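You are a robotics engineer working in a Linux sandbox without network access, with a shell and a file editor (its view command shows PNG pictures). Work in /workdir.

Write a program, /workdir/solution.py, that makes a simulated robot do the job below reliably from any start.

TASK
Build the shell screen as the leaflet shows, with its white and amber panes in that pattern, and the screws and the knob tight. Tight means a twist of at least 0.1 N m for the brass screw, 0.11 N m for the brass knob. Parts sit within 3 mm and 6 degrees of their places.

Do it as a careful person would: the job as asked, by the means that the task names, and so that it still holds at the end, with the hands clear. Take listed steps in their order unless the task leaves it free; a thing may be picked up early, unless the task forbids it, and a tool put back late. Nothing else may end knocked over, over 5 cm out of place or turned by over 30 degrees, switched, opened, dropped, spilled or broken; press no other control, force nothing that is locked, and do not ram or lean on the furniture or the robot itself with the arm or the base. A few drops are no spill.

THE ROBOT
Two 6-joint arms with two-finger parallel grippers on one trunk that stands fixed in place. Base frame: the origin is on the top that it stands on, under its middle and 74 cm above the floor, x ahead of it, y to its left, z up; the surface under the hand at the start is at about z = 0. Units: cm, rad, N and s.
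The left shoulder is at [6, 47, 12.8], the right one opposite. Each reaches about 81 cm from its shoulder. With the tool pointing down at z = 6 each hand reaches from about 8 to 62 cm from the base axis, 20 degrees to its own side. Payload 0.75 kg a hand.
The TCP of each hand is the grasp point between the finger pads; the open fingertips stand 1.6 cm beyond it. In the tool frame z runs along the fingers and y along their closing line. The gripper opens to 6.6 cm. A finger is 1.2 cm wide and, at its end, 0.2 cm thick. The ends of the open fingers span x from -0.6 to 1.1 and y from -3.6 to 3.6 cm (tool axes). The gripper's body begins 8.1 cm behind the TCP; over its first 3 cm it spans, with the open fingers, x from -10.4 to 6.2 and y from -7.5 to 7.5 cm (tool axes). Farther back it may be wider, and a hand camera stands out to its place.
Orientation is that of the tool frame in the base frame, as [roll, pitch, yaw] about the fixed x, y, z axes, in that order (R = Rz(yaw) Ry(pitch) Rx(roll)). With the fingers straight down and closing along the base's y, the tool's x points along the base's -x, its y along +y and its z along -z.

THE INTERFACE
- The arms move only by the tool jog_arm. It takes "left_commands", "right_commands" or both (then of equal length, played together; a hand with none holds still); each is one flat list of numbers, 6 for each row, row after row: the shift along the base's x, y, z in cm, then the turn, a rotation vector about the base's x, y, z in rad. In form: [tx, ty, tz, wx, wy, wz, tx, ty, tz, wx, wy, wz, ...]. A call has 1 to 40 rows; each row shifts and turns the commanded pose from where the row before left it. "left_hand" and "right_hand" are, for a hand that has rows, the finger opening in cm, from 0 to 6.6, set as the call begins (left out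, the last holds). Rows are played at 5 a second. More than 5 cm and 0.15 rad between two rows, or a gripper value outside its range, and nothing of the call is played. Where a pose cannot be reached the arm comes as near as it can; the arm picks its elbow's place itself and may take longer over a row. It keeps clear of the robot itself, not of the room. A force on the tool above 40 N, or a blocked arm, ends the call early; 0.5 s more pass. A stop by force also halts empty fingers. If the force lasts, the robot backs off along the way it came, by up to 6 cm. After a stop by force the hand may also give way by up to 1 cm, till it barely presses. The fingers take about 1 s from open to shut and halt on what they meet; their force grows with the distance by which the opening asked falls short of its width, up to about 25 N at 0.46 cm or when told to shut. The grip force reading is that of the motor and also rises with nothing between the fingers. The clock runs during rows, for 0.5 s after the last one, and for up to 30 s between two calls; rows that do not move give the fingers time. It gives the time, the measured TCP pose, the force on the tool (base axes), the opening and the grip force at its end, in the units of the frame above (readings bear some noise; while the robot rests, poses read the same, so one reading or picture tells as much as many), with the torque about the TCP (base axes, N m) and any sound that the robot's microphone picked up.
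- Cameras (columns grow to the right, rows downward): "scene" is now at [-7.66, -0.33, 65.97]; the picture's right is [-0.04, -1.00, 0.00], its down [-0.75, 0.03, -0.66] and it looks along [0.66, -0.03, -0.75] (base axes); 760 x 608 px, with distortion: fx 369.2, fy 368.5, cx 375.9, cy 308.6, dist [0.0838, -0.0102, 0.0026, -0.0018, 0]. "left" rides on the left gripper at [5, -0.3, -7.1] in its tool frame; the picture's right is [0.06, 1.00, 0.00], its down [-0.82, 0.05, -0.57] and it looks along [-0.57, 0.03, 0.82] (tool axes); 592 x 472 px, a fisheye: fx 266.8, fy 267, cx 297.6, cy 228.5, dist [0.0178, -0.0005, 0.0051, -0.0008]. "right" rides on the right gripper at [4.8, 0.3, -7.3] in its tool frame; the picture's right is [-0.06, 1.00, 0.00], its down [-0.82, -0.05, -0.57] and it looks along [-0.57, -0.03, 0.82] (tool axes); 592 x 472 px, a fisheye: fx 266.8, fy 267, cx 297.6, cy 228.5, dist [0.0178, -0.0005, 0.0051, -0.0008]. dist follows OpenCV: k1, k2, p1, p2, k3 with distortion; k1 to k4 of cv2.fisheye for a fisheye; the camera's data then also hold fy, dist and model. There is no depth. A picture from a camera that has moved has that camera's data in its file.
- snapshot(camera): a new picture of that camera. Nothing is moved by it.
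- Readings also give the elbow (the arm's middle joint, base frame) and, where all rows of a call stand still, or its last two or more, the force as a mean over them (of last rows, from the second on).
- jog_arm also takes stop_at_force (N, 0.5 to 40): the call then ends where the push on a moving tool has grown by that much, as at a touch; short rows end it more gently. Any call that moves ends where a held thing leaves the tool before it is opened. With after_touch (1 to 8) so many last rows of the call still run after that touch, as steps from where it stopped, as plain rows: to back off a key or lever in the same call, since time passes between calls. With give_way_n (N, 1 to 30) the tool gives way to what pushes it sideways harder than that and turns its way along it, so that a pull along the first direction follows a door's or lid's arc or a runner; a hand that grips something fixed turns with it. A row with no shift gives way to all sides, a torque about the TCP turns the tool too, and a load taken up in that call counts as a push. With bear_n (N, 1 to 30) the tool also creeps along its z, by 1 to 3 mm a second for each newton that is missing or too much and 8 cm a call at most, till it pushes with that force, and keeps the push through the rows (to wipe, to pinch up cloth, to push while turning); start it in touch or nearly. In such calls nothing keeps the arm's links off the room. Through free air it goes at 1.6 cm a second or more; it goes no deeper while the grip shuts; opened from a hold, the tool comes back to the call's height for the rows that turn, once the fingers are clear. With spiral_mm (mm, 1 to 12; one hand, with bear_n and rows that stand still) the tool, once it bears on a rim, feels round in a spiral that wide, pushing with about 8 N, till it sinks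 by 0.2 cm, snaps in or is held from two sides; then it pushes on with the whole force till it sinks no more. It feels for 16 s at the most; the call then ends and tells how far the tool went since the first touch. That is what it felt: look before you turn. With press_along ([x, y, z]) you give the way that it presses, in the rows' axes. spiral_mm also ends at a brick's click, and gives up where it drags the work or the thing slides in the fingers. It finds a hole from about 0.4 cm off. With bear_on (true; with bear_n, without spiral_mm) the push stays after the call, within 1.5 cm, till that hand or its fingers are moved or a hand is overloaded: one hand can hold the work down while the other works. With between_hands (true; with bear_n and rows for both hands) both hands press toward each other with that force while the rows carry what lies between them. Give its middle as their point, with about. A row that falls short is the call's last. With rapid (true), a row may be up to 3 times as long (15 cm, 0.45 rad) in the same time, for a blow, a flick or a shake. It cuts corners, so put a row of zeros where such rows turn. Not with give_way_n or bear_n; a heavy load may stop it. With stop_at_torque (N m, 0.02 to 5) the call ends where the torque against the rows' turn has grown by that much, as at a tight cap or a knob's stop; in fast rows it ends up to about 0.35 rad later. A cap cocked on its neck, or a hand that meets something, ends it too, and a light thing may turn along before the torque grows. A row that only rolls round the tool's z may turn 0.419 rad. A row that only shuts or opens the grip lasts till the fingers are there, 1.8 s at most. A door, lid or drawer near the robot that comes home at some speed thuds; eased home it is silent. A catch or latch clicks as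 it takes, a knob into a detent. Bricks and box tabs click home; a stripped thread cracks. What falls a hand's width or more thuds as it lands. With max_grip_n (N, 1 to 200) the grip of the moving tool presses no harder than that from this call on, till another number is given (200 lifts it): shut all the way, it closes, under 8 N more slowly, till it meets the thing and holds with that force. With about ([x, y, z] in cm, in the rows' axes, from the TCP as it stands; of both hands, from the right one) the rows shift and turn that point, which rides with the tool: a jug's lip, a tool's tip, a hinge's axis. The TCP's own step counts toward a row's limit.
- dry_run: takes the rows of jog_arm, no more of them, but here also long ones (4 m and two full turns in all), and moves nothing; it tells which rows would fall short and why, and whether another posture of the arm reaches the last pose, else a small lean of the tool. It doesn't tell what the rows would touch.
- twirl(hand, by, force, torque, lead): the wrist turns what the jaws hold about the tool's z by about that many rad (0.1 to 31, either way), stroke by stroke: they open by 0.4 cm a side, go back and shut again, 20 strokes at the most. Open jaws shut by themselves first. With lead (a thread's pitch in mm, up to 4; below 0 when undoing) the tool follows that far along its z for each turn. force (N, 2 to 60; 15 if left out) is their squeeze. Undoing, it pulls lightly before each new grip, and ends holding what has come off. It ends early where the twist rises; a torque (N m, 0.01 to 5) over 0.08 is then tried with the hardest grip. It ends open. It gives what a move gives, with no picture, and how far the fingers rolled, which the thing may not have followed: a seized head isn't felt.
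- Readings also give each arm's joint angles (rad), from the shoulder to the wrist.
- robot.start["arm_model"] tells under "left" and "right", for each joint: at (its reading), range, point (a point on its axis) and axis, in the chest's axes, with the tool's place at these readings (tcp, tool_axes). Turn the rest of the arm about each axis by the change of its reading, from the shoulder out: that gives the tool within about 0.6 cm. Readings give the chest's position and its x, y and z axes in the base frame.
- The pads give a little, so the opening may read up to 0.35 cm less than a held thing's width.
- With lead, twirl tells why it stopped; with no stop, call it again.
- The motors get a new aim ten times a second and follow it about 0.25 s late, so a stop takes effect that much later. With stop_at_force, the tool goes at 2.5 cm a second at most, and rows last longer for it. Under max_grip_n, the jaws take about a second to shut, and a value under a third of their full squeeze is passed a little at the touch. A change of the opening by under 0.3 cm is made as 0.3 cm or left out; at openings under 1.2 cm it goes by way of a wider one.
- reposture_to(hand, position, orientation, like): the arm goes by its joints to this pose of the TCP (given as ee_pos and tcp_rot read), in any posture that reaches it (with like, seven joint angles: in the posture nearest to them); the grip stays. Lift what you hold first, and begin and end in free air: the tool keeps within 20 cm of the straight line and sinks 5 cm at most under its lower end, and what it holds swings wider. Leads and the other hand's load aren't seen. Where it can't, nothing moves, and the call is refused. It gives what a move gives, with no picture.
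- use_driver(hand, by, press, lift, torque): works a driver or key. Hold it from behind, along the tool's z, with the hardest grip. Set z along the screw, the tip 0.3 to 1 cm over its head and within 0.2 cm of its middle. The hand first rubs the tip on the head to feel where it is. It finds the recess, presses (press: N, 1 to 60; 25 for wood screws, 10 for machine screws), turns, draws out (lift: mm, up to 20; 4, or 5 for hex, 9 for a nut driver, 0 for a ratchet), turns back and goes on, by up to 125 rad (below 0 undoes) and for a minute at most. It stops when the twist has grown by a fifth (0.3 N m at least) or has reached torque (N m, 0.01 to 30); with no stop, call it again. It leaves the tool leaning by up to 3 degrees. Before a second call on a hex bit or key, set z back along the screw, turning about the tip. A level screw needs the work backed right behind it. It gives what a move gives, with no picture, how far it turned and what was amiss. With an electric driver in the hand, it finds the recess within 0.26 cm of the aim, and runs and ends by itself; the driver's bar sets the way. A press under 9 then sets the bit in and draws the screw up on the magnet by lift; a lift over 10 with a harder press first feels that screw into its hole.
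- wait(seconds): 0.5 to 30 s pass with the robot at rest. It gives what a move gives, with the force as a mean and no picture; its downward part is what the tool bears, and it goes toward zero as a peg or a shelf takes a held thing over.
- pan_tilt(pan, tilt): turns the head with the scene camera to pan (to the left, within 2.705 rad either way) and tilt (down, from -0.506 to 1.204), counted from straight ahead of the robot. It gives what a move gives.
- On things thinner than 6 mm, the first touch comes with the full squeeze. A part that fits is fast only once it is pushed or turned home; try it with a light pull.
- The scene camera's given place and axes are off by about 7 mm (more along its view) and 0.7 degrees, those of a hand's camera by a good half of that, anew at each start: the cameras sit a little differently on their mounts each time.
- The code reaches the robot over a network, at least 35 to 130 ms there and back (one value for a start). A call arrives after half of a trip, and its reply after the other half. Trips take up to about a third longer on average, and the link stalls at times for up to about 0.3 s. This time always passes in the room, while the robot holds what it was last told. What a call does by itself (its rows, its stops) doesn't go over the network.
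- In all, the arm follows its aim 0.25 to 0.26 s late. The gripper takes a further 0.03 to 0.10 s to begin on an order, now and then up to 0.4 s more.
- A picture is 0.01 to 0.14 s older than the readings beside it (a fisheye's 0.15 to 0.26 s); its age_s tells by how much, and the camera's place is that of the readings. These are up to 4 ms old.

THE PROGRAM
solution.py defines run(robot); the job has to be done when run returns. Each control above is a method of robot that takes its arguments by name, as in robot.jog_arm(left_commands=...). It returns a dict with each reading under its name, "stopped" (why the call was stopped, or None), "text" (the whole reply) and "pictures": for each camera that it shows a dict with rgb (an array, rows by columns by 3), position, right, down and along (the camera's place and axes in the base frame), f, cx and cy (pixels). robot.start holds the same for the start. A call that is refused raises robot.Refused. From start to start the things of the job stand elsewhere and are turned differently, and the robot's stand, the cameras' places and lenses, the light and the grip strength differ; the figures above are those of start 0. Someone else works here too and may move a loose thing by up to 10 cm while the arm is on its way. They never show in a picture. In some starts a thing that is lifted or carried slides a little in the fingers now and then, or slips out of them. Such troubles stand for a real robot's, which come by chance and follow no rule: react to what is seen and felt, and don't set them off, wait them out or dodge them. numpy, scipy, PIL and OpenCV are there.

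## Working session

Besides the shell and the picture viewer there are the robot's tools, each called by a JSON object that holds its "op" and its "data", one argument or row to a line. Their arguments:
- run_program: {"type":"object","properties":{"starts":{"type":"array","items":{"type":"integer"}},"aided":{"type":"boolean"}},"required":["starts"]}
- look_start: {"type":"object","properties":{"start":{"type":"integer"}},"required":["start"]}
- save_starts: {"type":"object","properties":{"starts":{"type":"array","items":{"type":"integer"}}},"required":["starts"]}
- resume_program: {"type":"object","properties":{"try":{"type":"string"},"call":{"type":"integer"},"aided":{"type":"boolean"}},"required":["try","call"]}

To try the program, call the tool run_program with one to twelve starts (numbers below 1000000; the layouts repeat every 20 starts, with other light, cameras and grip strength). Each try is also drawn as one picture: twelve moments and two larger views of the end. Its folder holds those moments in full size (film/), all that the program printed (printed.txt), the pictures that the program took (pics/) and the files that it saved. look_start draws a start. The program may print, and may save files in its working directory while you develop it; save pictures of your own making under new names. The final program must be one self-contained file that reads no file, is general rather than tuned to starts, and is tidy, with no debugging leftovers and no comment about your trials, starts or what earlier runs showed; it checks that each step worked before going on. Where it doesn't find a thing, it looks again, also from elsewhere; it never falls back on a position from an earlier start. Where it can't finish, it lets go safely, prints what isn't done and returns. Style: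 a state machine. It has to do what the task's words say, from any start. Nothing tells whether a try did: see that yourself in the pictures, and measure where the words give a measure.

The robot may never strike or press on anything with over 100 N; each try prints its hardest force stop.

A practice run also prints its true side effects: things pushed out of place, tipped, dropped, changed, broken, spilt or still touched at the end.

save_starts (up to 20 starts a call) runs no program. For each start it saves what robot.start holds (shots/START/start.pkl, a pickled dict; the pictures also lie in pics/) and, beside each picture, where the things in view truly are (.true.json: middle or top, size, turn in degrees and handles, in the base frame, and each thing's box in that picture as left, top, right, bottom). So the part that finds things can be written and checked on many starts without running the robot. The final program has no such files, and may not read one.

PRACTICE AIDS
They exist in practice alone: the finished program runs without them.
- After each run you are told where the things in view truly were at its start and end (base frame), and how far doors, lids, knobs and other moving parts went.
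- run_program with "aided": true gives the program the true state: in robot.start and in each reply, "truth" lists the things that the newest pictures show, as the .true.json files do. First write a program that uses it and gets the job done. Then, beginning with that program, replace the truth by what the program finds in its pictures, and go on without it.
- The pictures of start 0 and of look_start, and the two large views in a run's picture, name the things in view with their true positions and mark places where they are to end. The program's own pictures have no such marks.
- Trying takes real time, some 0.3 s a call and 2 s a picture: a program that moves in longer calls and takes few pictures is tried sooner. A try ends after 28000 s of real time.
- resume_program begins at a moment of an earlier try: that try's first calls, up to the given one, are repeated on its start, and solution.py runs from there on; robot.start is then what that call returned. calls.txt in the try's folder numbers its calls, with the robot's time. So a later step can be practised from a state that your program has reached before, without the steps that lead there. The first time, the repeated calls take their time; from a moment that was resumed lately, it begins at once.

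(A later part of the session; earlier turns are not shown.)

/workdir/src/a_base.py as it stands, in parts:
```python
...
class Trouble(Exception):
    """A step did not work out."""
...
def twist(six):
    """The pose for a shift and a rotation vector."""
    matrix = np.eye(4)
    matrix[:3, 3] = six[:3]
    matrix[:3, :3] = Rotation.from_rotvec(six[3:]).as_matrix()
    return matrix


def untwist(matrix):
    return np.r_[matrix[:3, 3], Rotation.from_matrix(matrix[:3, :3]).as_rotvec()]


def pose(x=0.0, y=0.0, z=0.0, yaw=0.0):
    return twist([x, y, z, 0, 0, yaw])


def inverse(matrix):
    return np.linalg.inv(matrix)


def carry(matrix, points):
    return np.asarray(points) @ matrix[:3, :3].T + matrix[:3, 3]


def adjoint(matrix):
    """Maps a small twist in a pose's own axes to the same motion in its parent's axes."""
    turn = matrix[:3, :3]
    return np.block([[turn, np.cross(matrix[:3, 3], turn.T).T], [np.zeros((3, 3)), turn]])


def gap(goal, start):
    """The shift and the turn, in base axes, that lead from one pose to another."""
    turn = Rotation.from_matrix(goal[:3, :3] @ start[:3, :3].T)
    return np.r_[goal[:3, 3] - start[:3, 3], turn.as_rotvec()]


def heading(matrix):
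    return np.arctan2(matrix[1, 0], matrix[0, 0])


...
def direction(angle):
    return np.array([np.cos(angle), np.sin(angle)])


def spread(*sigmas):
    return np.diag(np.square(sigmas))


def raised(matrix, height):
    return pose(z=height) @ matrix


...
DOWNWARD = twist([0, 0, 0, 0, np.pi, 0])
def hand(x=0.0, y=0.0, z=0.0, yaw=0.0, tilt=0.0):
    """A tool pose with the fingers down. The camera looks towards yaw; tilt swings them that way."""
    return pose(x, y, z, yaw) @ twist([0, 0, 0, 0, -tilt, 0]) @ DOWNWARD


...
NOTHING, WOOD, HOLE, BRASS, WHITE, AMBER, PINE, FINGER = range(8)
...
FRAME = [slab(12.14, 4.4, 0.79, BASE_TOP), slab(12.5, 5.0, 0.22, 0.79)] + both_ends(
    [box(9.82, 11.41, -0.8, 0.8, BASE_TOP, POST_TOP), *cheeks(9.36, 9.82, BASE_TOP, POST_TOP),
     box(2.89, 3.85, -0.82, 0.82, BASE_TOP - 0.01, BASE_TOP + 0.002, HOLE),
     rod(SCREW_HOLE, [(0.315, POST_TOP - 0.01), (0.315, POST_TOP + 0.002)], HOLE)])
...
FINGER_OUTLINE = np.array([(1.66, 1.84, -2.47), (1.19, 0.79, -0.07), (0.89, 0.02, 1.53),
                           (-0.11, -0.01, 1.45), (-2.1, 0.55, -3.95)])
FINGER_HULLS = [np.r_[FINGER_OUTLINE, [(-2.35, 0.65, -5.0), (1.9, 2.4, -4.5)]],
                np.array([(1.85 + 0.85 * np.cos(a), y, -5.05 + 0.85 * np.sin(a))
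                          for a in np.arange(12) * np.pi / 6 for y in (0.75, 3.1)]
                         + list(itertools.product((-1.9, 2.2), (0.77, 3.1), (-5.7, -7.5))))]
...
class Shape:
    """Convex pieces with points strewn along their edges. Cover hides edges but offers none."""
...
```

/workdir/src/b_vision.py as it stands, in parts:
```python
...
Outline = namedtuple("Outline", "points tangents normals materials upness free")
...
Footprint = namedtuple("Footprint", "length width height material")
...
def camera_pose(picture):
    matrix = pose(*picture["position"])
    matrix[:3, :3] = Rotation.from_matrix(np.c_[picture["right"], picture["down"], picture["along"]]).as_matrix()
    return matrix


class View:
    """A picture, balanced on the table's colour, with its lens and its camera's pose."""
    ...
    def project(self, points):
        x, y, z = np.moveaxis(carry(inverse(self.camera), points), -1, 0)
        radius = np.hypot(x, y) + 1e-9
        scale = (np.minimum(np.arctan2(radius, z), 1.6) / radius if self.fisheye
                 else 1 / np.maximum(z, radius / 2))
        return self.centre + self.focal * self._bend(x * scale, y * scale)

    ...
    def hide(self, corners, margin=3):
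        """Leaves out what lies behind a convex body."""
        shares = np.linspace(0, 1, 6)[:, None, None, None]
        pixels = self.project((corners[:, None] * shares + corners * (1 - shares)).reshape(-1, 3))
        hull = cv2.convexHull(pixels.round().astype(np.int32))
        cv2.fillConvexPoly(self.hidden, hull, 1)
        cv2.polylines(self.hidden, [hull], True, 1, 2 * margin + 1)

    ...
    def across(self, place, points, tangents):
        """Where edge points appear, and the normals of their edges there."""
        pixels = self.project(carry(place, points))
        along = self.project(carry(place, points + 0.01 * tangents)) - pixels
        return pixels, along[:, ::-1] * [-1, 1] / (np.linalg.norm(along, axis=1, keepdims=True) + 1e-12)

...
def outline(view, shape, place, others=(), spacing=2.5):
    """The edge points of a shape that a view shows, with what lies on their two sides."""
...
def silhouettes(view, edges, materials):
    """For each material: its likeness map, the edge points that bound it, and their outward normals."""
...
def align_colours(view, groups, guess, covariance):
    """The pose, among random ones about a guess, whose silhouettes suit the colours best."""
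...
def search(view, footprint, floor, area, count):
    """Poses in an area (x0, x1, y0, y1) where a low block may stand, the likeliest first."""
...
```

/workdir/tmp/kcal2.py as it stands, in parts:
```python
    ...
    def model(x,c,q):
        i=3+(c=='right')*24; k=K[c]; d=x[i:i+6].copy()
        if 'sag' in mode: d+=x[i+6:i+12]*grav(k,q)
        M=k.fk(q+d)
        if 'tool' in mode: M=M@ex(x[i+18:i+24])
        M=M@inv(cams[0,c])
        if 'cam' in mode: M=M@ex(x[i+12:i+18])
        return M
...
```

```bash
cd /workdir/src; cat > c_arm.py <<'E'
# ---------------------------------------------------------------------------------------------
# Arms
# ---------------------------------------------------------------------------------------------

JOINTS = [0, 1, 3, 4, 5, 6]
WIDE_OPEN = 6.6


class Kinematics:
    """An arm's chain of joints, from the model that the robot gives."""

    LEAST_ELBOW = 0.48

    def __init__(self, model, chest):
        self.rest = np.array(model["at"])[JOINTS]
        self.limits = np.array(model["range"])[JOINTS] + [0.08, -0.08]
        self.limits[2, 0] = self.LEAST_ELBOW
        self.points = np.array(model["point"])[JOINTS] + chest
        axes = np.array(model["axis"])[JOINTS]
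        self.axes = axes / np.linalg.norm(axes, axis=1, keepdims=True)
        self.tool = pose(*np.add(model["tcp"], chest))
        self.tool[:3, :3] = Rotation.from_matrix(np.transpose(model["tool_axes"])).as_matrix()

    def forward(self, joints):
        """The tool's pose, and the joints' twists in base axes as columns."""
        chain, twists = np.eye(4), []
        turns = Rotation.from_rotvec(self.axes * (joints - self.rest)[:, None]).as_matrix()
        for point, axis, turn in zip(self.points, self.axes, turns):
            link = np.eye(4)
            link[:3, :3], link[:3, 3] = turn, point - turn @ point
            twists.append(np.r_[carry(chain, point), chain[:3, :3] @ axis])
            chain = chain @ link
        points, axes = np.hsplit(np.array(twists), 2)
        return chain @ self.tool, np.c_[np.cross(points, axes), axes].T

    def solve(self, goal, seed):
        """The joint angles near a seed that come closest to a pose."""
        joints, weights = np.array(seed, float), np.array([1, 1, 1, 20, 20, 20])
        for _ in range(40):
            tool, twists = self.forward(joints)
            miss = gap(goal, tool) * weights
            if np.abs(miss).max() < 1e-3:
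                break
            jacobian = adjoint(pose(*-tool[:3, 3])) @ twists * weights[:, None]
            step = np.linalg.solve(jacobian.T @ jacobian + 0.05 * np.eye(6), jacobian.T @ miss)
            joints += step * min(1, 0.3 / np.abs(step).max())
        return joints

    def allows(self, goal, joints):
        within = np.all((joints > self.limits[:, 0]) & (joints < self.limits[:, 1]))
        return within and np.abs(gap(goal, self.forward(joints)[0])).max() < 0.02


def glide(start, goal, step):
    """Poses on the straight way to a goal, at most a step apart, with a soft start and end."""
    turns = [untwist(end @ DOWNWARD)[3:] for end in (start, goal)]
    rows = max(np.linalg.norm(goal[:3, 3] - start[:3, 3]) / step, np.linalg.norm(turns[1] - turns[0]) / 0.13)
    count = int(np.ceil(1.25 * rows + 0.01))
    speeds = np.minimum(np.minimum(np.arange(1, count + 1), np.arange(count, 0, -1)), 1 + count / 5)
    ends = [np.r_[end[:3, 3], turn] for end, turn in zip((start, goal), turns)]
    return [twist(ends[0] + share * (ends[1] - ends[0])) @ DOWNWARD for share in np.cumsum(speeds) / speeds.sum()]


class Arm:
    """Moves one arm to true poses. It allows for the joints' offsets and leads each joint by its friction."""

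    FRICTION = np.array([3.7, 18, 11, 3, 7, 5]) * 1e-3
    SLACK = np.array([0.6, 1.5, 1.5, 1, 1, 3]) * 1e-3

    def __init__(self, robot, side):
        start = robot.start
        self.robot, self.side = robot, side
        self.sign = 1 if side == "left" else -1
        self.chain = Kinematics(start["arm_model"][side], start["chest position"])
        self._read(start)
        self.aim = self.chain.forward(self.joints)[0]
        self.given_mount = inverse(self.aim) @ camera_pose(start["pictures"][side])
        self.mount = self.given_mount
        self.offsets = np.zeros(6)
        self.friction = self.FRICTION.copy()
        self.doubt = spread(*0.5 * self.FRICTION, *0.3 * self.FRICTION)

    def _read(self, reply):
        read = pose(*reply[f"{self.side}_ee_pos"])
        read[:3, :3] = Rotation.from_euler("xyz", reply[f"{self.side}_tcp_rot"]).as_matrix()
        self.joints = self.chain.solve(read, np.array(reply[f"{self.side}_joint angles"])[JOINTS])
        self.width = reply[f"{self.side}_gripper_width"]

    @property
    def tool(self):
        """Where the tool truly is."""
        return self.chain.forward(self.joints + self.offsets)[0]

    def reaches(self, goal):
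        return self.chain.allows(goal, self.chain.solve(goal, self.chain.rest))

    def _jog(self, rows, width=None, **options):
        if width is not None:
            options[f"{self.side}_hand"] = float(width)
        reply = self.robot.jog_arm(**{f"{self.side}_commands": np.ravel(rows).tolist()}, **options)
        self._read(reply)
        return reply

    def _lose_aim(self):
        """After the robot has moved the arm by itself, only the readings tell where it is aimed."""
        self.aim = self.chain.forward(self.joints)[0]
        self.doubt[:6, :6] += spread(*self.friction)

    def _learn_friction(self, ways, travel):
        """A Kalman step on the aim's error and the friction, from how far the moved joints trail."""
        aimed = self.chain.solve(self.aim, self.joints)
        self.doubt += spread(*self.FRICTION * (0.03 + 0.3 * travel), *self.FRICTION * (0.02 + 0.1 * travel))
        went = ways != 0
        seen = np.c_[np.eye(6), np.diag(ways)][went]
        gain = self.doubt @ seen.T @ np.linalg.inv(seen @ self.doubt @ seen.T + spread(*0.25 * self.FRICTION[went]))
        change = gain @ (aimed - self.joints - ways * self.friction)[went]
        self.doubt -= gain @ seen @ self.doubt
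        self.friction = np.clip(self.friction + change[6:], 0.3 * self.FRICTION, 2 * self.FRICTION)
        self.aim = self.chain.forward(aimed - change[:6])[0]

    def follow(self, path, width=None, touching=False):
        """Plays true poses, one a row. Touching says that something may hold the tool back."""
        start, joints, goal = self.joints, self.joints, self.joints + self.offsets
        lead = np.clip(self.chain.solve(self.aim, joints) - joints, -self.friction, self.friction)
        aim, ways, rows = self.aim, np.zeros(6), []
        for target in path:
            goal = self.chain.solve(target, goal)
            to_go = goal - self.offsets - joints
            moving = np.abs(to_go) > self.SLACK
            ways = np.where(moving, np.sign(to_go), ways)
            joints, lead = joints + to_go * moving, np.where(moving, ways * self.friction, lead)
            before, aim = aim, self.chain.forward(joints + lead)[0]
            row = gap(aim, before)
            parts = int(max(np.linalg.norm(row[:3]) / 4.8, np.linalg.norm(row[3:]) / 0.145)) + 1
            rows += [row / parts] * parts
        if np.abs(gap(path[-1], self.chain.forward(goal)[0])).max() > 0.05:
            raise Trouble(f"the {self.side} arm cannot reach that far")
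        rows += [np.zeros(6)] * (1 if width is None else max(1, 6 - len(rows)))
        for first in range(0, len(rows), 40):
            reply = self._jog(rows[first:first + 40], width)
            if reply["stopped"] or "out of reach" in reply["text"]:
                self._lose_aim()
                raise Trouble(f"the {self.side} arm was stopped on its way")
        self.aim = aim
        if not touching:
            self._learn_friction(ways, min(1, np.abs(self.joints - start)[:3].max()))

    def move(self, *goals, step=3.0, **options):
        legs = zip((self.tool, *goals), goals)
        self.follow([target for start, goal in legs for target in glide(start, goal, step)], **options)

    def settle(self, goal, point=(0, 0, 0), sideways=0.08, upward=0.3):
        """Nudges the tool until a point of it is this near to its place in the goal."""
        for _ in range(5):
            miss = carry(goal, point) - carry(self.tool, point)
            turn = np.linalg.norm(gap(goal, self.tool)[3:])
            if np.hypot(*miss[:2]) < sideways and abs(miss[2]) < upward and turn < 0.02:
                return
            self.move(goal, step=0.6)

    def grip(self, width, **options):
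        self._jog(np.zeros((7, 6)), width, **options)

    def snapshot(self):
        picture = self.robot.snapshot(camera=self.side)["pictures"][self.side]
        self.joints = self.chain.solve(camera_pose(picture) @ inverse(self.given_mount), self.joints)
        return View(picture, self.tool @ self.mount)

    def look(self):
        """A view from the hand, without its own fingers."""
        view = self.snapshot()
        for hull in FINGER_HULLS:
            for side in (1, -1):
                view.hide(carry(self.tool, (hull + [0, self.width / 2, 0]) * [1, side, 1]))
        return view

    def fit_fingers(self, covariance):
        """Corrects the camera's place on the hand by the fingers' outline. Gives the fit of the tool."""
        view, tool = self.snapshot(), self.tool
        corners = [(FINGER_OUTLINE + [0, self.width / 2, 0]) * [1, side, 1] for side in (1, -1)]
        strewn = [(a + share * (b - a), side * (b - a) / np.linalg.norm(b - a))
                  for side, finger in zip((1, -1), corners)
                  for a, b, count in zip(finger, finger[1:], (14, 20, 10, 50))
                  for share in np.linspace(0.06, 0.94, count)]
        points, tangents = map(np.array, zip(*strewn))
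        edges = Outline(points, tangents, view.across(tool, points, tangents)[1],
                        np.tile([FINGER, NOTHING], (len(points), 1)), np.zeros((len(points), 2)),
                        np.ones(len(points), bool))
        rough = align_colours(view, list(silhouettes(view, edges, [FINGER])), tool, covariance)
        found = align_edges(view, edges, rough, tool, covariance)
        if found.score > 0.6:
            self.mount = inverse(found.pose) @ view.camera
        return found


class Calibration:
    """A Kalman filter over the arms' joint offsets, the three cameras' mounts and the frame's pose."""

    BLOCKS = {"left": 0, "right": 12, "scene": 24, "frame": 30}
    JOINT_ERRORS = np.array([0.025, 0.015, 0.02, 0.05, 0.04, 0.03])

    def __init__(self, robot, arms):
        self.robot, self.arms = robot, arms
        self.head = camera_pose(robot.start["pictures"]["scene"])
        self.frame = np.eye(4)
        arm_doubt = spread(*self.JOINT_ERRORS, *np.zeros(6))
        self.doubt = block_diag(arm_doubt, arm_doubt, spread(0.5, 0.5, 0.8, 0.012, 0.012, 0.012), np.zeros((6, 6)))

    def _block(self, name, skip=0):
        return slice(self.BLOCKS[name] + skip, self.BLOCKS[name] + skip + 6)

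    def _reset(self, block, covariance):
        self.doubt[block, :] = self.doubt[:, block] = 0
        self.doubt[block, block] = covariance

    def set_mount(self, arm, covariance):
        """Takes over the doubt that the fit of an arm's fingers has left."""
        to_camera = adjoint(inverse(arm.mount))
        self._reset(self._block(arm.side, 6), to_camera @ covariance @ to_camera.T)

    def set_frame(self, place, shift, turn):
        """The frame stands flat on the table, within about this shift and turn of a place."""
        self.frame = pose(*place[:2, 3], 0, heading(place))
        self._reset(self._block("frame"), spread(shift, shift, 0.02, 0.001, 0.001, turn))

    def overview(self):
        return View(self.robot.snapshot(camera="scene")["pictures"]["scene"], self.head)

    def sight_frame(self, view, shape, arm=None, least_score=0.6):
        """Fits the frame in a view of the head or of an arm. A good fit corrects everything."""
        effects = np.zeros((6, len(self.doubt)))
        if arm is None:
            effects[:, self._block("scene")] = adjoint(view.camera)
        else:
            joints = self._block(arm.side)
            self.doubt[joints, joints] += spread(*0.025 * self.JOINT_ERRORS)
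            effects[:, joints] = arm.chain.forward(arm.joints + arm.offsets)[1]
            effects[:, self._block(arm.side, 6)] = adjoint(view.camera)
        effects = -adjoint(inverse(self.frame)) @ effects
        effects[:, self._block("frame")] = np.eye(6)
        prior = effects @ self.doubt @ effects.T + spread(0.01, 0.01, 0.01, 0.0005, 0.0005, 0.0005)
        found = fit(view, shape, self.frame, prior)
        if found.score < least_score:
            return False
        gain = self.doubt @ effects.T @ np.linalg.inv(prior)
        change = gain @ untwist(inverse(self.frame) @ found.pose)
        self.doubt -= gain @ (prior - found.covariance) @ gain.T
        for each in self.arms.values():
            each.offsets = each.offsets + change[self._block(each.side)]
            each.mount = each.mount @ twist(change[self._block(each.side, 6)])
        self.head = self.head @ twist(change[self._block("scene")])
        self.frame = self.frame @ twist(change[self._block("frame")])
        view.camera = self.head if arm is None else arm.tool @ arm.mount
        return True


E
cat > dev.py <<'E'


# ============================ DEV ONLY ============================
import pickle as _pk, time as _time, traceback as _tb, base64 as _b64, zlib as _zl
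np.set_printoptions(precision=2, suppress=True, linewidth=200)
_LOG = []; _TRUTH = {}; _N = [0]; _FITS = []; _T0 = _time.time()
def P(m):
    e = Rotation.from_matrix(m[:3, :3]).as_euler('xyz', degrees=True)
    return f"({m[0,3]:.2f},{m[1,3]:.2f},{m[2,3]:.2f}|{e[0]:.1f},{e[1]:.1f},{e[2]:.1f})"
def H(m): return P(m @ DOWNWARD)
def D(d): return f"[{d[0]:.2f} {d[1]:.2f} {d[2]:.2f}|{np.degrees(d[3]):.1f} {np.degrees(d[4]):.1f} {np.degrees(d[5]):.1f}]"
class _Spy:
    def __init__(s, robot): s._r = robot; s.start = robot.start; s.Refused = robot.Refused; s.last = robot.start
    def __getattr__(s, name):
        f = getattr(s._r, name)
        def call(**kw):
            r = f(**kw); _N[0] += 1
            if name != 'snapshot' and name != 'dry_run':
                s.last = r
                extra = [l for l in r['text'].split('\n') if not l.startswith(('left', 'right', 'time_s', 'chest', 'head pan'))]
                if extra or r['stopped']: print('   #%d' % _N[0], name, 'STOP' if r['stopped'] else '', r['stopped'] or '', ' / '.join(extra)[:700])
            if r.get('truth'): _TRUTH['t'] = r['truth']
            return r
        return call
_fit0, _align0, _view0, _follow0 = fit, align_edges, View.__init__, Arm.follow
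def _vinit(s, picture, camera):
    _view0(s, picture, camera); s.n = _N[0]; s.picture = picture; s.marks = []; _FITS.append(s)
View.__init__ = _vinit
def align_edges(view, edges, place, guess, covariance):
    f = _align0(view, edges, place, guess, covariance)
    view.marks.append((view.project(carry(guess, edges.points)), view.project(carry(f.pose, edges.points)), f.score))
    return f
def fit(view, shape, guess, covariance, others=()):
    f = _fit0(view, shape, guess, covariance, others)
    name = next((k for k, v in globals().items() if v is shape.pieces), None) or getattr(shape, 'name', len(shape.pieces))
    if view.fisheye or _VERB: print(f'   #{view.n} fit {name} score {f.score:.2f} at {P(f.pose)} moved {D(untwist(inverse(guess) @ f.pose))} sd {D(np.sqrt(np.diag(f.covariance)))}')
    _LOG.append(dict(n=view.n, camera=view.camera.copy(), hidden=np.packbits(view.hidden), name=name, shape=(shape.pieces, getattr(shape, 'cover', ())), guess=guess, cov=covariance, others=[(s.pieces, getattr(s, 'cover', ()), p) for s, p in others], pose=f.pose, score=f.score))
    return f
_shape0 = Shape.__init__
def _sinit(s, pieces, cover=()): _shape0(s, pieces, cover); s.cover = cover
Shape.__init__ = _sinit
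_VERB = 0
def _follow(s, path, **kw):
    try: _follow0(s, path, **kw)
    finally:
        r = s.robot.last
        print(f"   #{_N[0]} {s.side} -> {H(path[-1])} err {D(gap(s.tool, path[-1]))} F {r[s.side + '_ft_force']} w {s.width} {'T' if kw.get('touching') else ''}")
Arm.follow = _follow
def _dump():
    pics = {}
    for v in _FITS:
        pics[v.n] = dict(v.picture, rgb=cv2.imencode('.png', v.picture['rgb'])[1], marks=v.marks, camera=v.camera)
    _pk.dump((pics, _LOG), open('fits.pkl', 'wb'))
    print('calls', _N[0], 'real', round(_time.time() - _T0))
E
cat > x1.py <<'E'
def run(robot):
    robot = _Spy(robot)
    try:
        arms = {s: Arm(robot, s) for s in ('left', 'right')}
        cal = Calibration(robot, arms); fr = Shape(FRAME)
        v = View(robot.start['pictures']['scene'], cal.head)
        c = search(v, Footprint(24.5, 9.2, 2.9, WOOD), 0, (10, 50, -20, 20), 1)[0]
        cal.set_frame(c, .5, .04); print(cal.sight_frame(v, fr), P(cal.frame))
        for a in arms.values():
            y = a.sign
            a.move(hand(10, 22 * y, 23), hand(10, 22 * y, 6, 0, -.4))
            cov = spread(.35, .35, .35, .008, .008, .008)
            for w in (6.6, 2):
                a.grip(w); f = a.fit_fingers(cov); cov = f.covariance
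                print('fingers', w, f.score, P(a.mount), D(np.sqrt(np.diag(cov))))
            cal.set_mount(a, cov)
            a.move(hand(12, 22 * y, 24), width=6.6)
            c = cal.frame[:2, 3]
            toward = np.arctan2(c[1] - 47 * y, c[0] - 6)
            for turn, dist, tilt, z in ((0.5, 18, .45, 22), (0, 10, .1, 24), (-.5, 16, .3, 28)):
                yaw = toward + turn * y
                g = hand(*(c - dist * direction(yaw)), z, yaw, tilt)
                print('reach', a.reaches(g))
                a.move(g); print(cal.sight_frame(a.look(), fr, a), P(cal.frame), a.offsets * 1e3, P(a.mount))
            rng = np.random.default_rng(0)
            for k in range(5):
                g = hand(20 + rng.normal() * 3, y * 6 + rng.normal(), 21, rng.normal() * .1)
                a.move(raised(g, 2), g); a.settle(g, (0, 0, 5)); print('friction', a.friction * 1e3)
                if k > 2: print(cal.sight_frame(a.look(), fr, a), P(cal.frame), a.offsets * 1e3)
            if a.side == 'left':
                for yaw in (0, -1.5, -2.5):
                    for z in (15, 22):
                        g = hand(20, 0, z, yaw); rows = np.r_[gap(g, a.aim), np.tile([-1, 0, 0, 0, 0, 0], 18)]
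                        r = robot.dry_run(left_commands=rows.tolist()); print(yaw, z, r['text'][:600])
            a.move(hand(24, 30 * y, 26))
        print(cal.sight_frame(cal.overview(), fr), P(cal.frame), np.sqrt(np.diag(cal.doubt)) * 1e3)
    except Exception: _tb.print_exc(file=__import__('sys').stdout)
    _dump()
E
cat a_base.py b_vision.py c_arm.py dev.py x1.py > ../solution.py
```

```text
(no output)
```

{"op": "run_program", "data": {
  "starts": [0,3],
  "aided": true
}}

```text
start 0: the program ran to its end; ended at 90 s after 69 calls; force stops 0; side effects: none; picture: runs/006_start0/film.png
truly, at the start (base frame, cm): screen frame middle [34.3, 2.7, 8.4], turned -4.0 degrees; white pane middle [24.2, 33.4, 3.4], turned -100.0 degrees; amber pane middle [36.1, 31.3, 3.4], turned -100.0 degrees; white pane middle [28.2, 32.7, 3.4], turned -100.0 degrees; amber pane middle [40.0, 30.6, 3.4], turned -100.0 degrees; white pane middle [32.1, 32.0, 3.4], turned -100.0 degrees; amber pane middle [43.9, 29.9, 3.4], turned -100.0 degrees; grooved post middle [26.2, 21.9, 8.3], turned -100.0 degrees; grooved post middle [38.0, 19.8, 8.3], turned -100.0 degrees; cross bar middle [35.1, -28.7, 1.2], turned -94.0 degrees; cross bar middle [30.3, -28.1, 1.2], turned -103.0 degrees; cross bar middle [25.6, -27.4, 1.2], turned -96.0 degrees; top rail middle [34.0, -21.7, 1.9], turned -8.0 degrees; brass screw middle [41.7, -35.8, 1.4], turned -98.0 degrees; brass screw middle [41.3, -39.3, 1.4], turned -98.0 degrees; brass knob middle [42.0, -29.6, 1.8], turned -98.0 degrees
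truly, at the end (base frame, cm): screen frame middle [34.3, 2.7, 8.4], turned -4.0 degrees; white pane middle [24.2, 33.4, 3.4], turned -100.0 degrees; amber pane middle [36.1, 31.3, 3.4], turned -100.0 degrees; white pane middle [28.2, 32.7, 3.4], turned -100.0 degrees; amber pane middle [40.0, 30.6, 3.4], turned -100.0 degrees; white pane middle [32.1, 32.0, 3.4], turned -100.0 degrees; amber pane middle [43.9, 29.9, 3.4], turned -100.0 degrees; grooved post middle [26.2, 21.9, 8.3], turned -100.0 degrees; grooved post middle [38.0, 19.8, 8.3], turned -100.0 degrees; cross bar middle [35.1, -28.7, 1.2], turned -94.0 degrees; cross bar middle [30.3, -28.1, 1.2], turned -103.0 degrees; cross bar middle [25.6, -27.4, 1.2], turned -96.0 degrees; top rail middle [34.0, -21.7, 1.9], turned -8.0 degrees; brass screw middle [41.7, -35.8, 1.4], turned -98.0 degrees; brass screw middle [41.3, -39.3, 1.4], turned -98.0 degrees; brass knob middle [42.0, -29.6, 1.8], turned -98.0 degrees
.64|0.7 -0.5 0.2] F [1.5, 4.4, -2.0] w 6.59 
   #54 right -> (20.38,-6.13,21.00|0.0,-0.0,3.7) err [-0.05 -0.07 0.01|-0.2 -0.2 0.1] F [4.4, 12.1, 4.3] w 6.59 
   #55 right -> (20.38,-6.13,21.00|0.0,-0.0,3.7) err [-0.05 -0.08 0.01|-0.2 -0.2 0.1] F [3.5, 9.6, 0.7] w 6.59 
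friction [ 4.1  23.08  8.98  4.79  8.76  2.77]
   #56 right -> (20.31,-6.54,21.00|-0.0,-0.0,2.1) err [0.02 0.01 -0.02|-0.1 -0.1 0.0] F [4.3, 13.4, 3.8] w 6.59 
friction [ 4.15 23.24  9.16  4.91  8.85  2.73]
   #57 right -> (23.91,-5.05,21.00|0.0,-0.0,-4.0) err [-0.04 -0.07 0.34|0.3 -0.2 -0.2] F [4.3, 11.9, 4.3] w 6.59 
   #58 right -> (23.91,-5.05,21.00|0.0,-0.0,-4.0) err [0.07 0.01 -0.60|-0.5 -0.0 -0.2] F [0.0, -1.1, 2.9] w 6.59 
   #59 right -> (23.91,-5.05,21.00|0.0,-0.0,-4.0) err [-0.01 -0.20 -0.24|-0.8 -0.0 -0.2] F [1.0, 0.2, -5.8] w 6.59 
   #60 right -> (23.91,-5.05,21.00|0.0,-0.0,-4.0) err [-0.00 0.10 -0.03|0.1 -0.0 -0.2] F [0.3, 1.6, -4.2] w 6.59 
   #61 right -> (23.91,-5.05,21.00|0.0,-0.0,-4.0) err [-0.09 -0.09 -0.19|-0.5 0.1 -0.2] F [6.4, 14.1, 3.1] w 6.59 
   #62 right -> (23.91,-5.05,21.00|0.0,-0.0,-4.0) err [0.04 0.09 0.25|0.3 -0.2 -0.0] F [0.0, -1.4, -5.1] w 6.59 
friction [ 4.41 21.68  7.95  5.29  6.48  4.11]
   #63 right -> (16.20,-6.62,21.00|0.0,-0.0,0.2) err [-0.21 -0.01 0.07|-0.3 -0.0 0.2] F [3.9, 13.0, 3.5] w 6.59 
   #64 right -> (16.20,-6.62,21.00|0.0,-0.0,0.2) err [-0.04 -0.03 0.08|-0.1 -0.0 -0.1] F [1.3, 11.1, 2.7] w 6.59 
friction [ 3.28 21.78  8.55  5.33  7.37  3.75]
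   #65 fit FRAME score 0.86 at (34.44,2.92,-0.02|-0.0,0.1,-3.7) moved [-0.02 -0.02 -0.03|-0.0 0.1 -0.0] sd [0.02 0.02 0.03|0.1 0.1 0.1]
True (34.47,2.93,0.00|-0.0,0.0,-3.7) [-13.77  -0.96  -7.19  40.73   5.63 -10.19]
   #66 right -> (13.02,-6.22,21.00|0.0,-0.0,-7.1) err [-0.03 0.08 0.09|-0.1 -0.2 0.2] F [1.6, 13.1, 4.1] w 6.59 
friction [ 2.78 21.99  9.09  5.56  7.71  3.73]
   #67 fit FRAME score 0.85 at (34.46,2.93,-0.01|-0.0,0.0,-3.7) moved [-0.01 -0.00 -0.01|-0.0 0.0 -0.0] sd [0.03 0.02 0.03|0.1 0.1 0.1]
True (34.46,2.93,0.00|-0.0,0.0,-3.7) [-13.61  -1.03  -7.27  40.41   5.69  -9.99]
   #68 right -> (24.00,-30.00,26.00|-0.0,-0.0,-0.0) err [-0.11 0.00 0.72|0.8 0.2 -0.2] F [6.1, 7.0, 3.5] w 6.59 
True (34.47,2.93,0.00|-0.0,0.0,-3.7) [  2.02   2.43   3.48   1.27   2.18   2.91  11.94  10.44  12.76   1.09   1.22   0.87   2.06   2.56   3.77   1.37   2.58   3.19  13.03  10.85  12.99   1.2    1.3    0.96 156.89 172.71 138.05   2.26
   2.13   2.29  74.17  66.64  19.44   0.87   0.81   1.69]
calls 69 real 78

start 3: the program ran to its end; ended at 84 s after 67 calls; force stops 0; side effects: none; picture: runs/006_start3/film.png
truly, at the start (base frame, cm): screen frame middle [32.9, -2.7, 8.4], turned 91.0 degrees; white pane middle [22.3, 29.7, 3.4], turned -87.0 degrees; amber pane middle [34.2, 30.4, 3.4], turned -87.0 degrees; white pane middle [26.2, 29.9, 3.4], turned -87.0 degrees; amber pane middle [38.2, 30.6, 3.4], turned -87.0 degrees; white pane middle [30.2, 30.1, 3.4], turned -87.0 degrees; amber pane middle [42.2, 30.8, 3.4], turned -87.0 degrees; grooved post middle [26.9, 18.9, 8.3], turned -87.0 degrees; grooved post middle [38.9, 19.6, 8.3], turned -87.0 degrees; cross bar middle [34.6, -29.5, 1.2], turned -90.0 degrees; cross bar middle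 [29.8, -29.2, 1.2], turned -99.0 degrees; cross bar middle [25.0, -28.8, 1.2], turned -92.0 degrees; top rail middle [33.1, -22.6, 1.9], turned -4.0 degrees; brass screw middle [41.6, -36.2, 1.4], turned -94.0 degrees; brass screw middle [41.4, -39.7, 1.4], turned -94.0 degrees; brass knob middle [41.6, -30.0, 1.8], turned -94.0 degrees
truly, at the end (base frame, cm): screen frame middle [32.9, -2.7, 8.4], turned 91.0 degrees; white pane middle [22.3, 29.7, 3.4], turned -87.0 degrees; amber pane middle [34.2, 30.4, 3.4], turned -87.0 degrees; white pane middle [26.2, 29.9, 3.4], turned -87.0 degrees; amber pane middle [38.2, 30.6, 3.4], turned -87.0 degrees; white pane middle [30.2, 30.1, 3.4], turned -87.0 degrees; amber pane middle [42.2, 30.8, 3.4], turned -87.0 degrees; grooved post middle [26.9, 18.9, 8.3], turned -87.0 degrees; grooved post middle [38.9, 19.6, 8.3], turned -87.0 degrees; cross bar middle [34.6, -29.5, 1.2], turned -90.0 degrees; cross bar middle [29.8, -29.2, 1.2], turned -99.0 degrees; cross bar middle [25.0, -28.8, 1.2], turned -92.0 degrees; top rail middle [33.1, -22.6, 1.9], turned -4.0 degrees; brass screw middle [41.6, -36.2, 1.4], turned -94.0 degrees; brass screw middle [41.4, -39.7, 1.4], turned -94.0 degrees; brass knob middle [41.6, -30.0, 1.8], turned -94.0 degrees
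.47  3.09  7.67  3.75]
   #51 right -> (23.91,-5.05,21.00|0.0,-0.0,-4.0) err [-0.04 0.02 0.33|0.1 -0.3 -0.1] F [4.4, 11.0, 6.1] w 6.61 
   #52 right -> (23.91,-5.05,21.00|0.0,-0.0,-4.0) err [0.07 0.09 -0.76|-0.7 0.1 -0.1] F [-0.1, 0.6, 3.6] w 6.61 
   #53 right -> (23.91,-5.05,21.00|0.0,-0.0,-4.0) err [0.05 0.14 -0.07|-0.3 0.2 -0.2] F [-0.2, -1.3, -5.9] w 6.61 
   #54 right -> (23.91,-5.05,21.00|0.0,-0.0,-4.0) err [0.04 0.08 -0.17|-0.1 0.1 -0.1] F [7.2, 16.0, 4.7] w 6.61 
   #55 right -> (23.91,-5.05,21.00|0.0,-0.0,-4.0) err [0.02 0.07 -0.17|-0.1 0.1 -0.1] F [6.0, 14.4, 4.4] w 6.61 
friction [ 3.21 20.58  8.79  3.37  5.39  3.4 ]
   #56 right -> (16.20,-6.62,21.00|0.0,-0.0,0.2) err [-0.21 0.08 0.08|-0.1 -0.3 0.3] F [4.9, 13.4, 4.9] w 6.61 
   #57 right -> (16.20,-6.62,21.00|0.0,-0.0,0.2) err [-0.03 0.03 0.05|-0.0 -0.3 0.1] F [2.8, 13.9, 4.6] w 6.61 
friction [ 1.96 20.68  9.3   3.66  5.81  3.2 ]
   #58 fit FRAME score 0.89 at (32.61,-2.44,-0.16|-0.5,-0.0,-88.3) moved [0.03 -0.28 -0.16|-0.4 0.0 -0.0] sd [0.02 0.02 0.03|0.1 0.1 0.1]
True (32.88,-2.48,0.01|-0.1,-0.0,-88.3) [ 40.83  15.3   -9.54 -92.81 -17.11  84.3 ]
   #59 right -> (13.02,-6.22,21.00|0.0,-0.0,-7.1) err [0.12 -0.03 0.18|-0.1 -0.5 -0.1] F [3.8, 13.1, 3.5] w 6.61 
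   #60 right -> (13.02,-6.22,21.00|0.0,-0.0,-7.1) err [0.08 0.01 0.13|0.0 -0.4 -0.1] F [1.9, 13.9, 6.2] w 6.61 
   #61 right -> (13.02,-6.22,21.00|0.0,-0.0,-7.1) err [0.08 0.01 0.13|0.0 -0.4 -0.1] F [2.7, 12.1, 4.0] w 6.61 
   #62 right -> (13.02,-6.22,21.00|0.0,-0.0,-7.1) err [0.07 0.00 0.13|0.0 -0.4 -0.1] F [2.6, 11.7, 3.3] w 6.61 
   #63 right -> (13.02,-6.22,21.00|0.0,-0.0,-7.1) err [0.07 0.01 0.06|0.2 -0.4 -0.1] F [3.3, 13.3, 4.7] w 6.61 
   #64 right -> (13.02,-6.22,21.00|0.0,-0.0,-7.1) err [-0.11 -0.17 -0.16|-0.4 -0.1 -0.0] F [0.4, 1.4, 2.8] w 6.61 
friction [ 2.49 21.03 10.21  5.56  6.34  3.49]
   #65 fit FRAME score 0.88 at (32.85,-2.46,0.01|-0.1,0.1,-88.3) moved [-0.02 -0.02 0.01|-0.0 0.1 -0.0] sd [0.02 0.02 0.03|0.1 0.1 0.1]
True (32.90,-2.48,0.01|-0.1,-0.0,-88.3) [ 40.13  16.42 -10.77 -93.08 -15.9   82.88]
   #66 right -> (24.00,-30.00,26.00|-0.0,-0.0,-0.0) err [-0.23 -0.09 0.63|0.9 0.4 -0.3] F [5.4, 4.9, 3.4] w 6.61 
True (32.90,-2.48,0.01|-0.1,-0.0,-88.3) [  2.11   2.75   4.11   1.37   2.56   2.86  16.36  12.57  16.52   1.23   1.43   1.13   2.15   2.88   4.05   1.29   2.48   2.8   12.78  11.09  13.68   1.12   1.25   0.94 245.99 223.48 121.53   3.02
   3.51   2.19  70.87  77.12  19.42   0.83   0.86   1.69]
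calls 67 real 76
```

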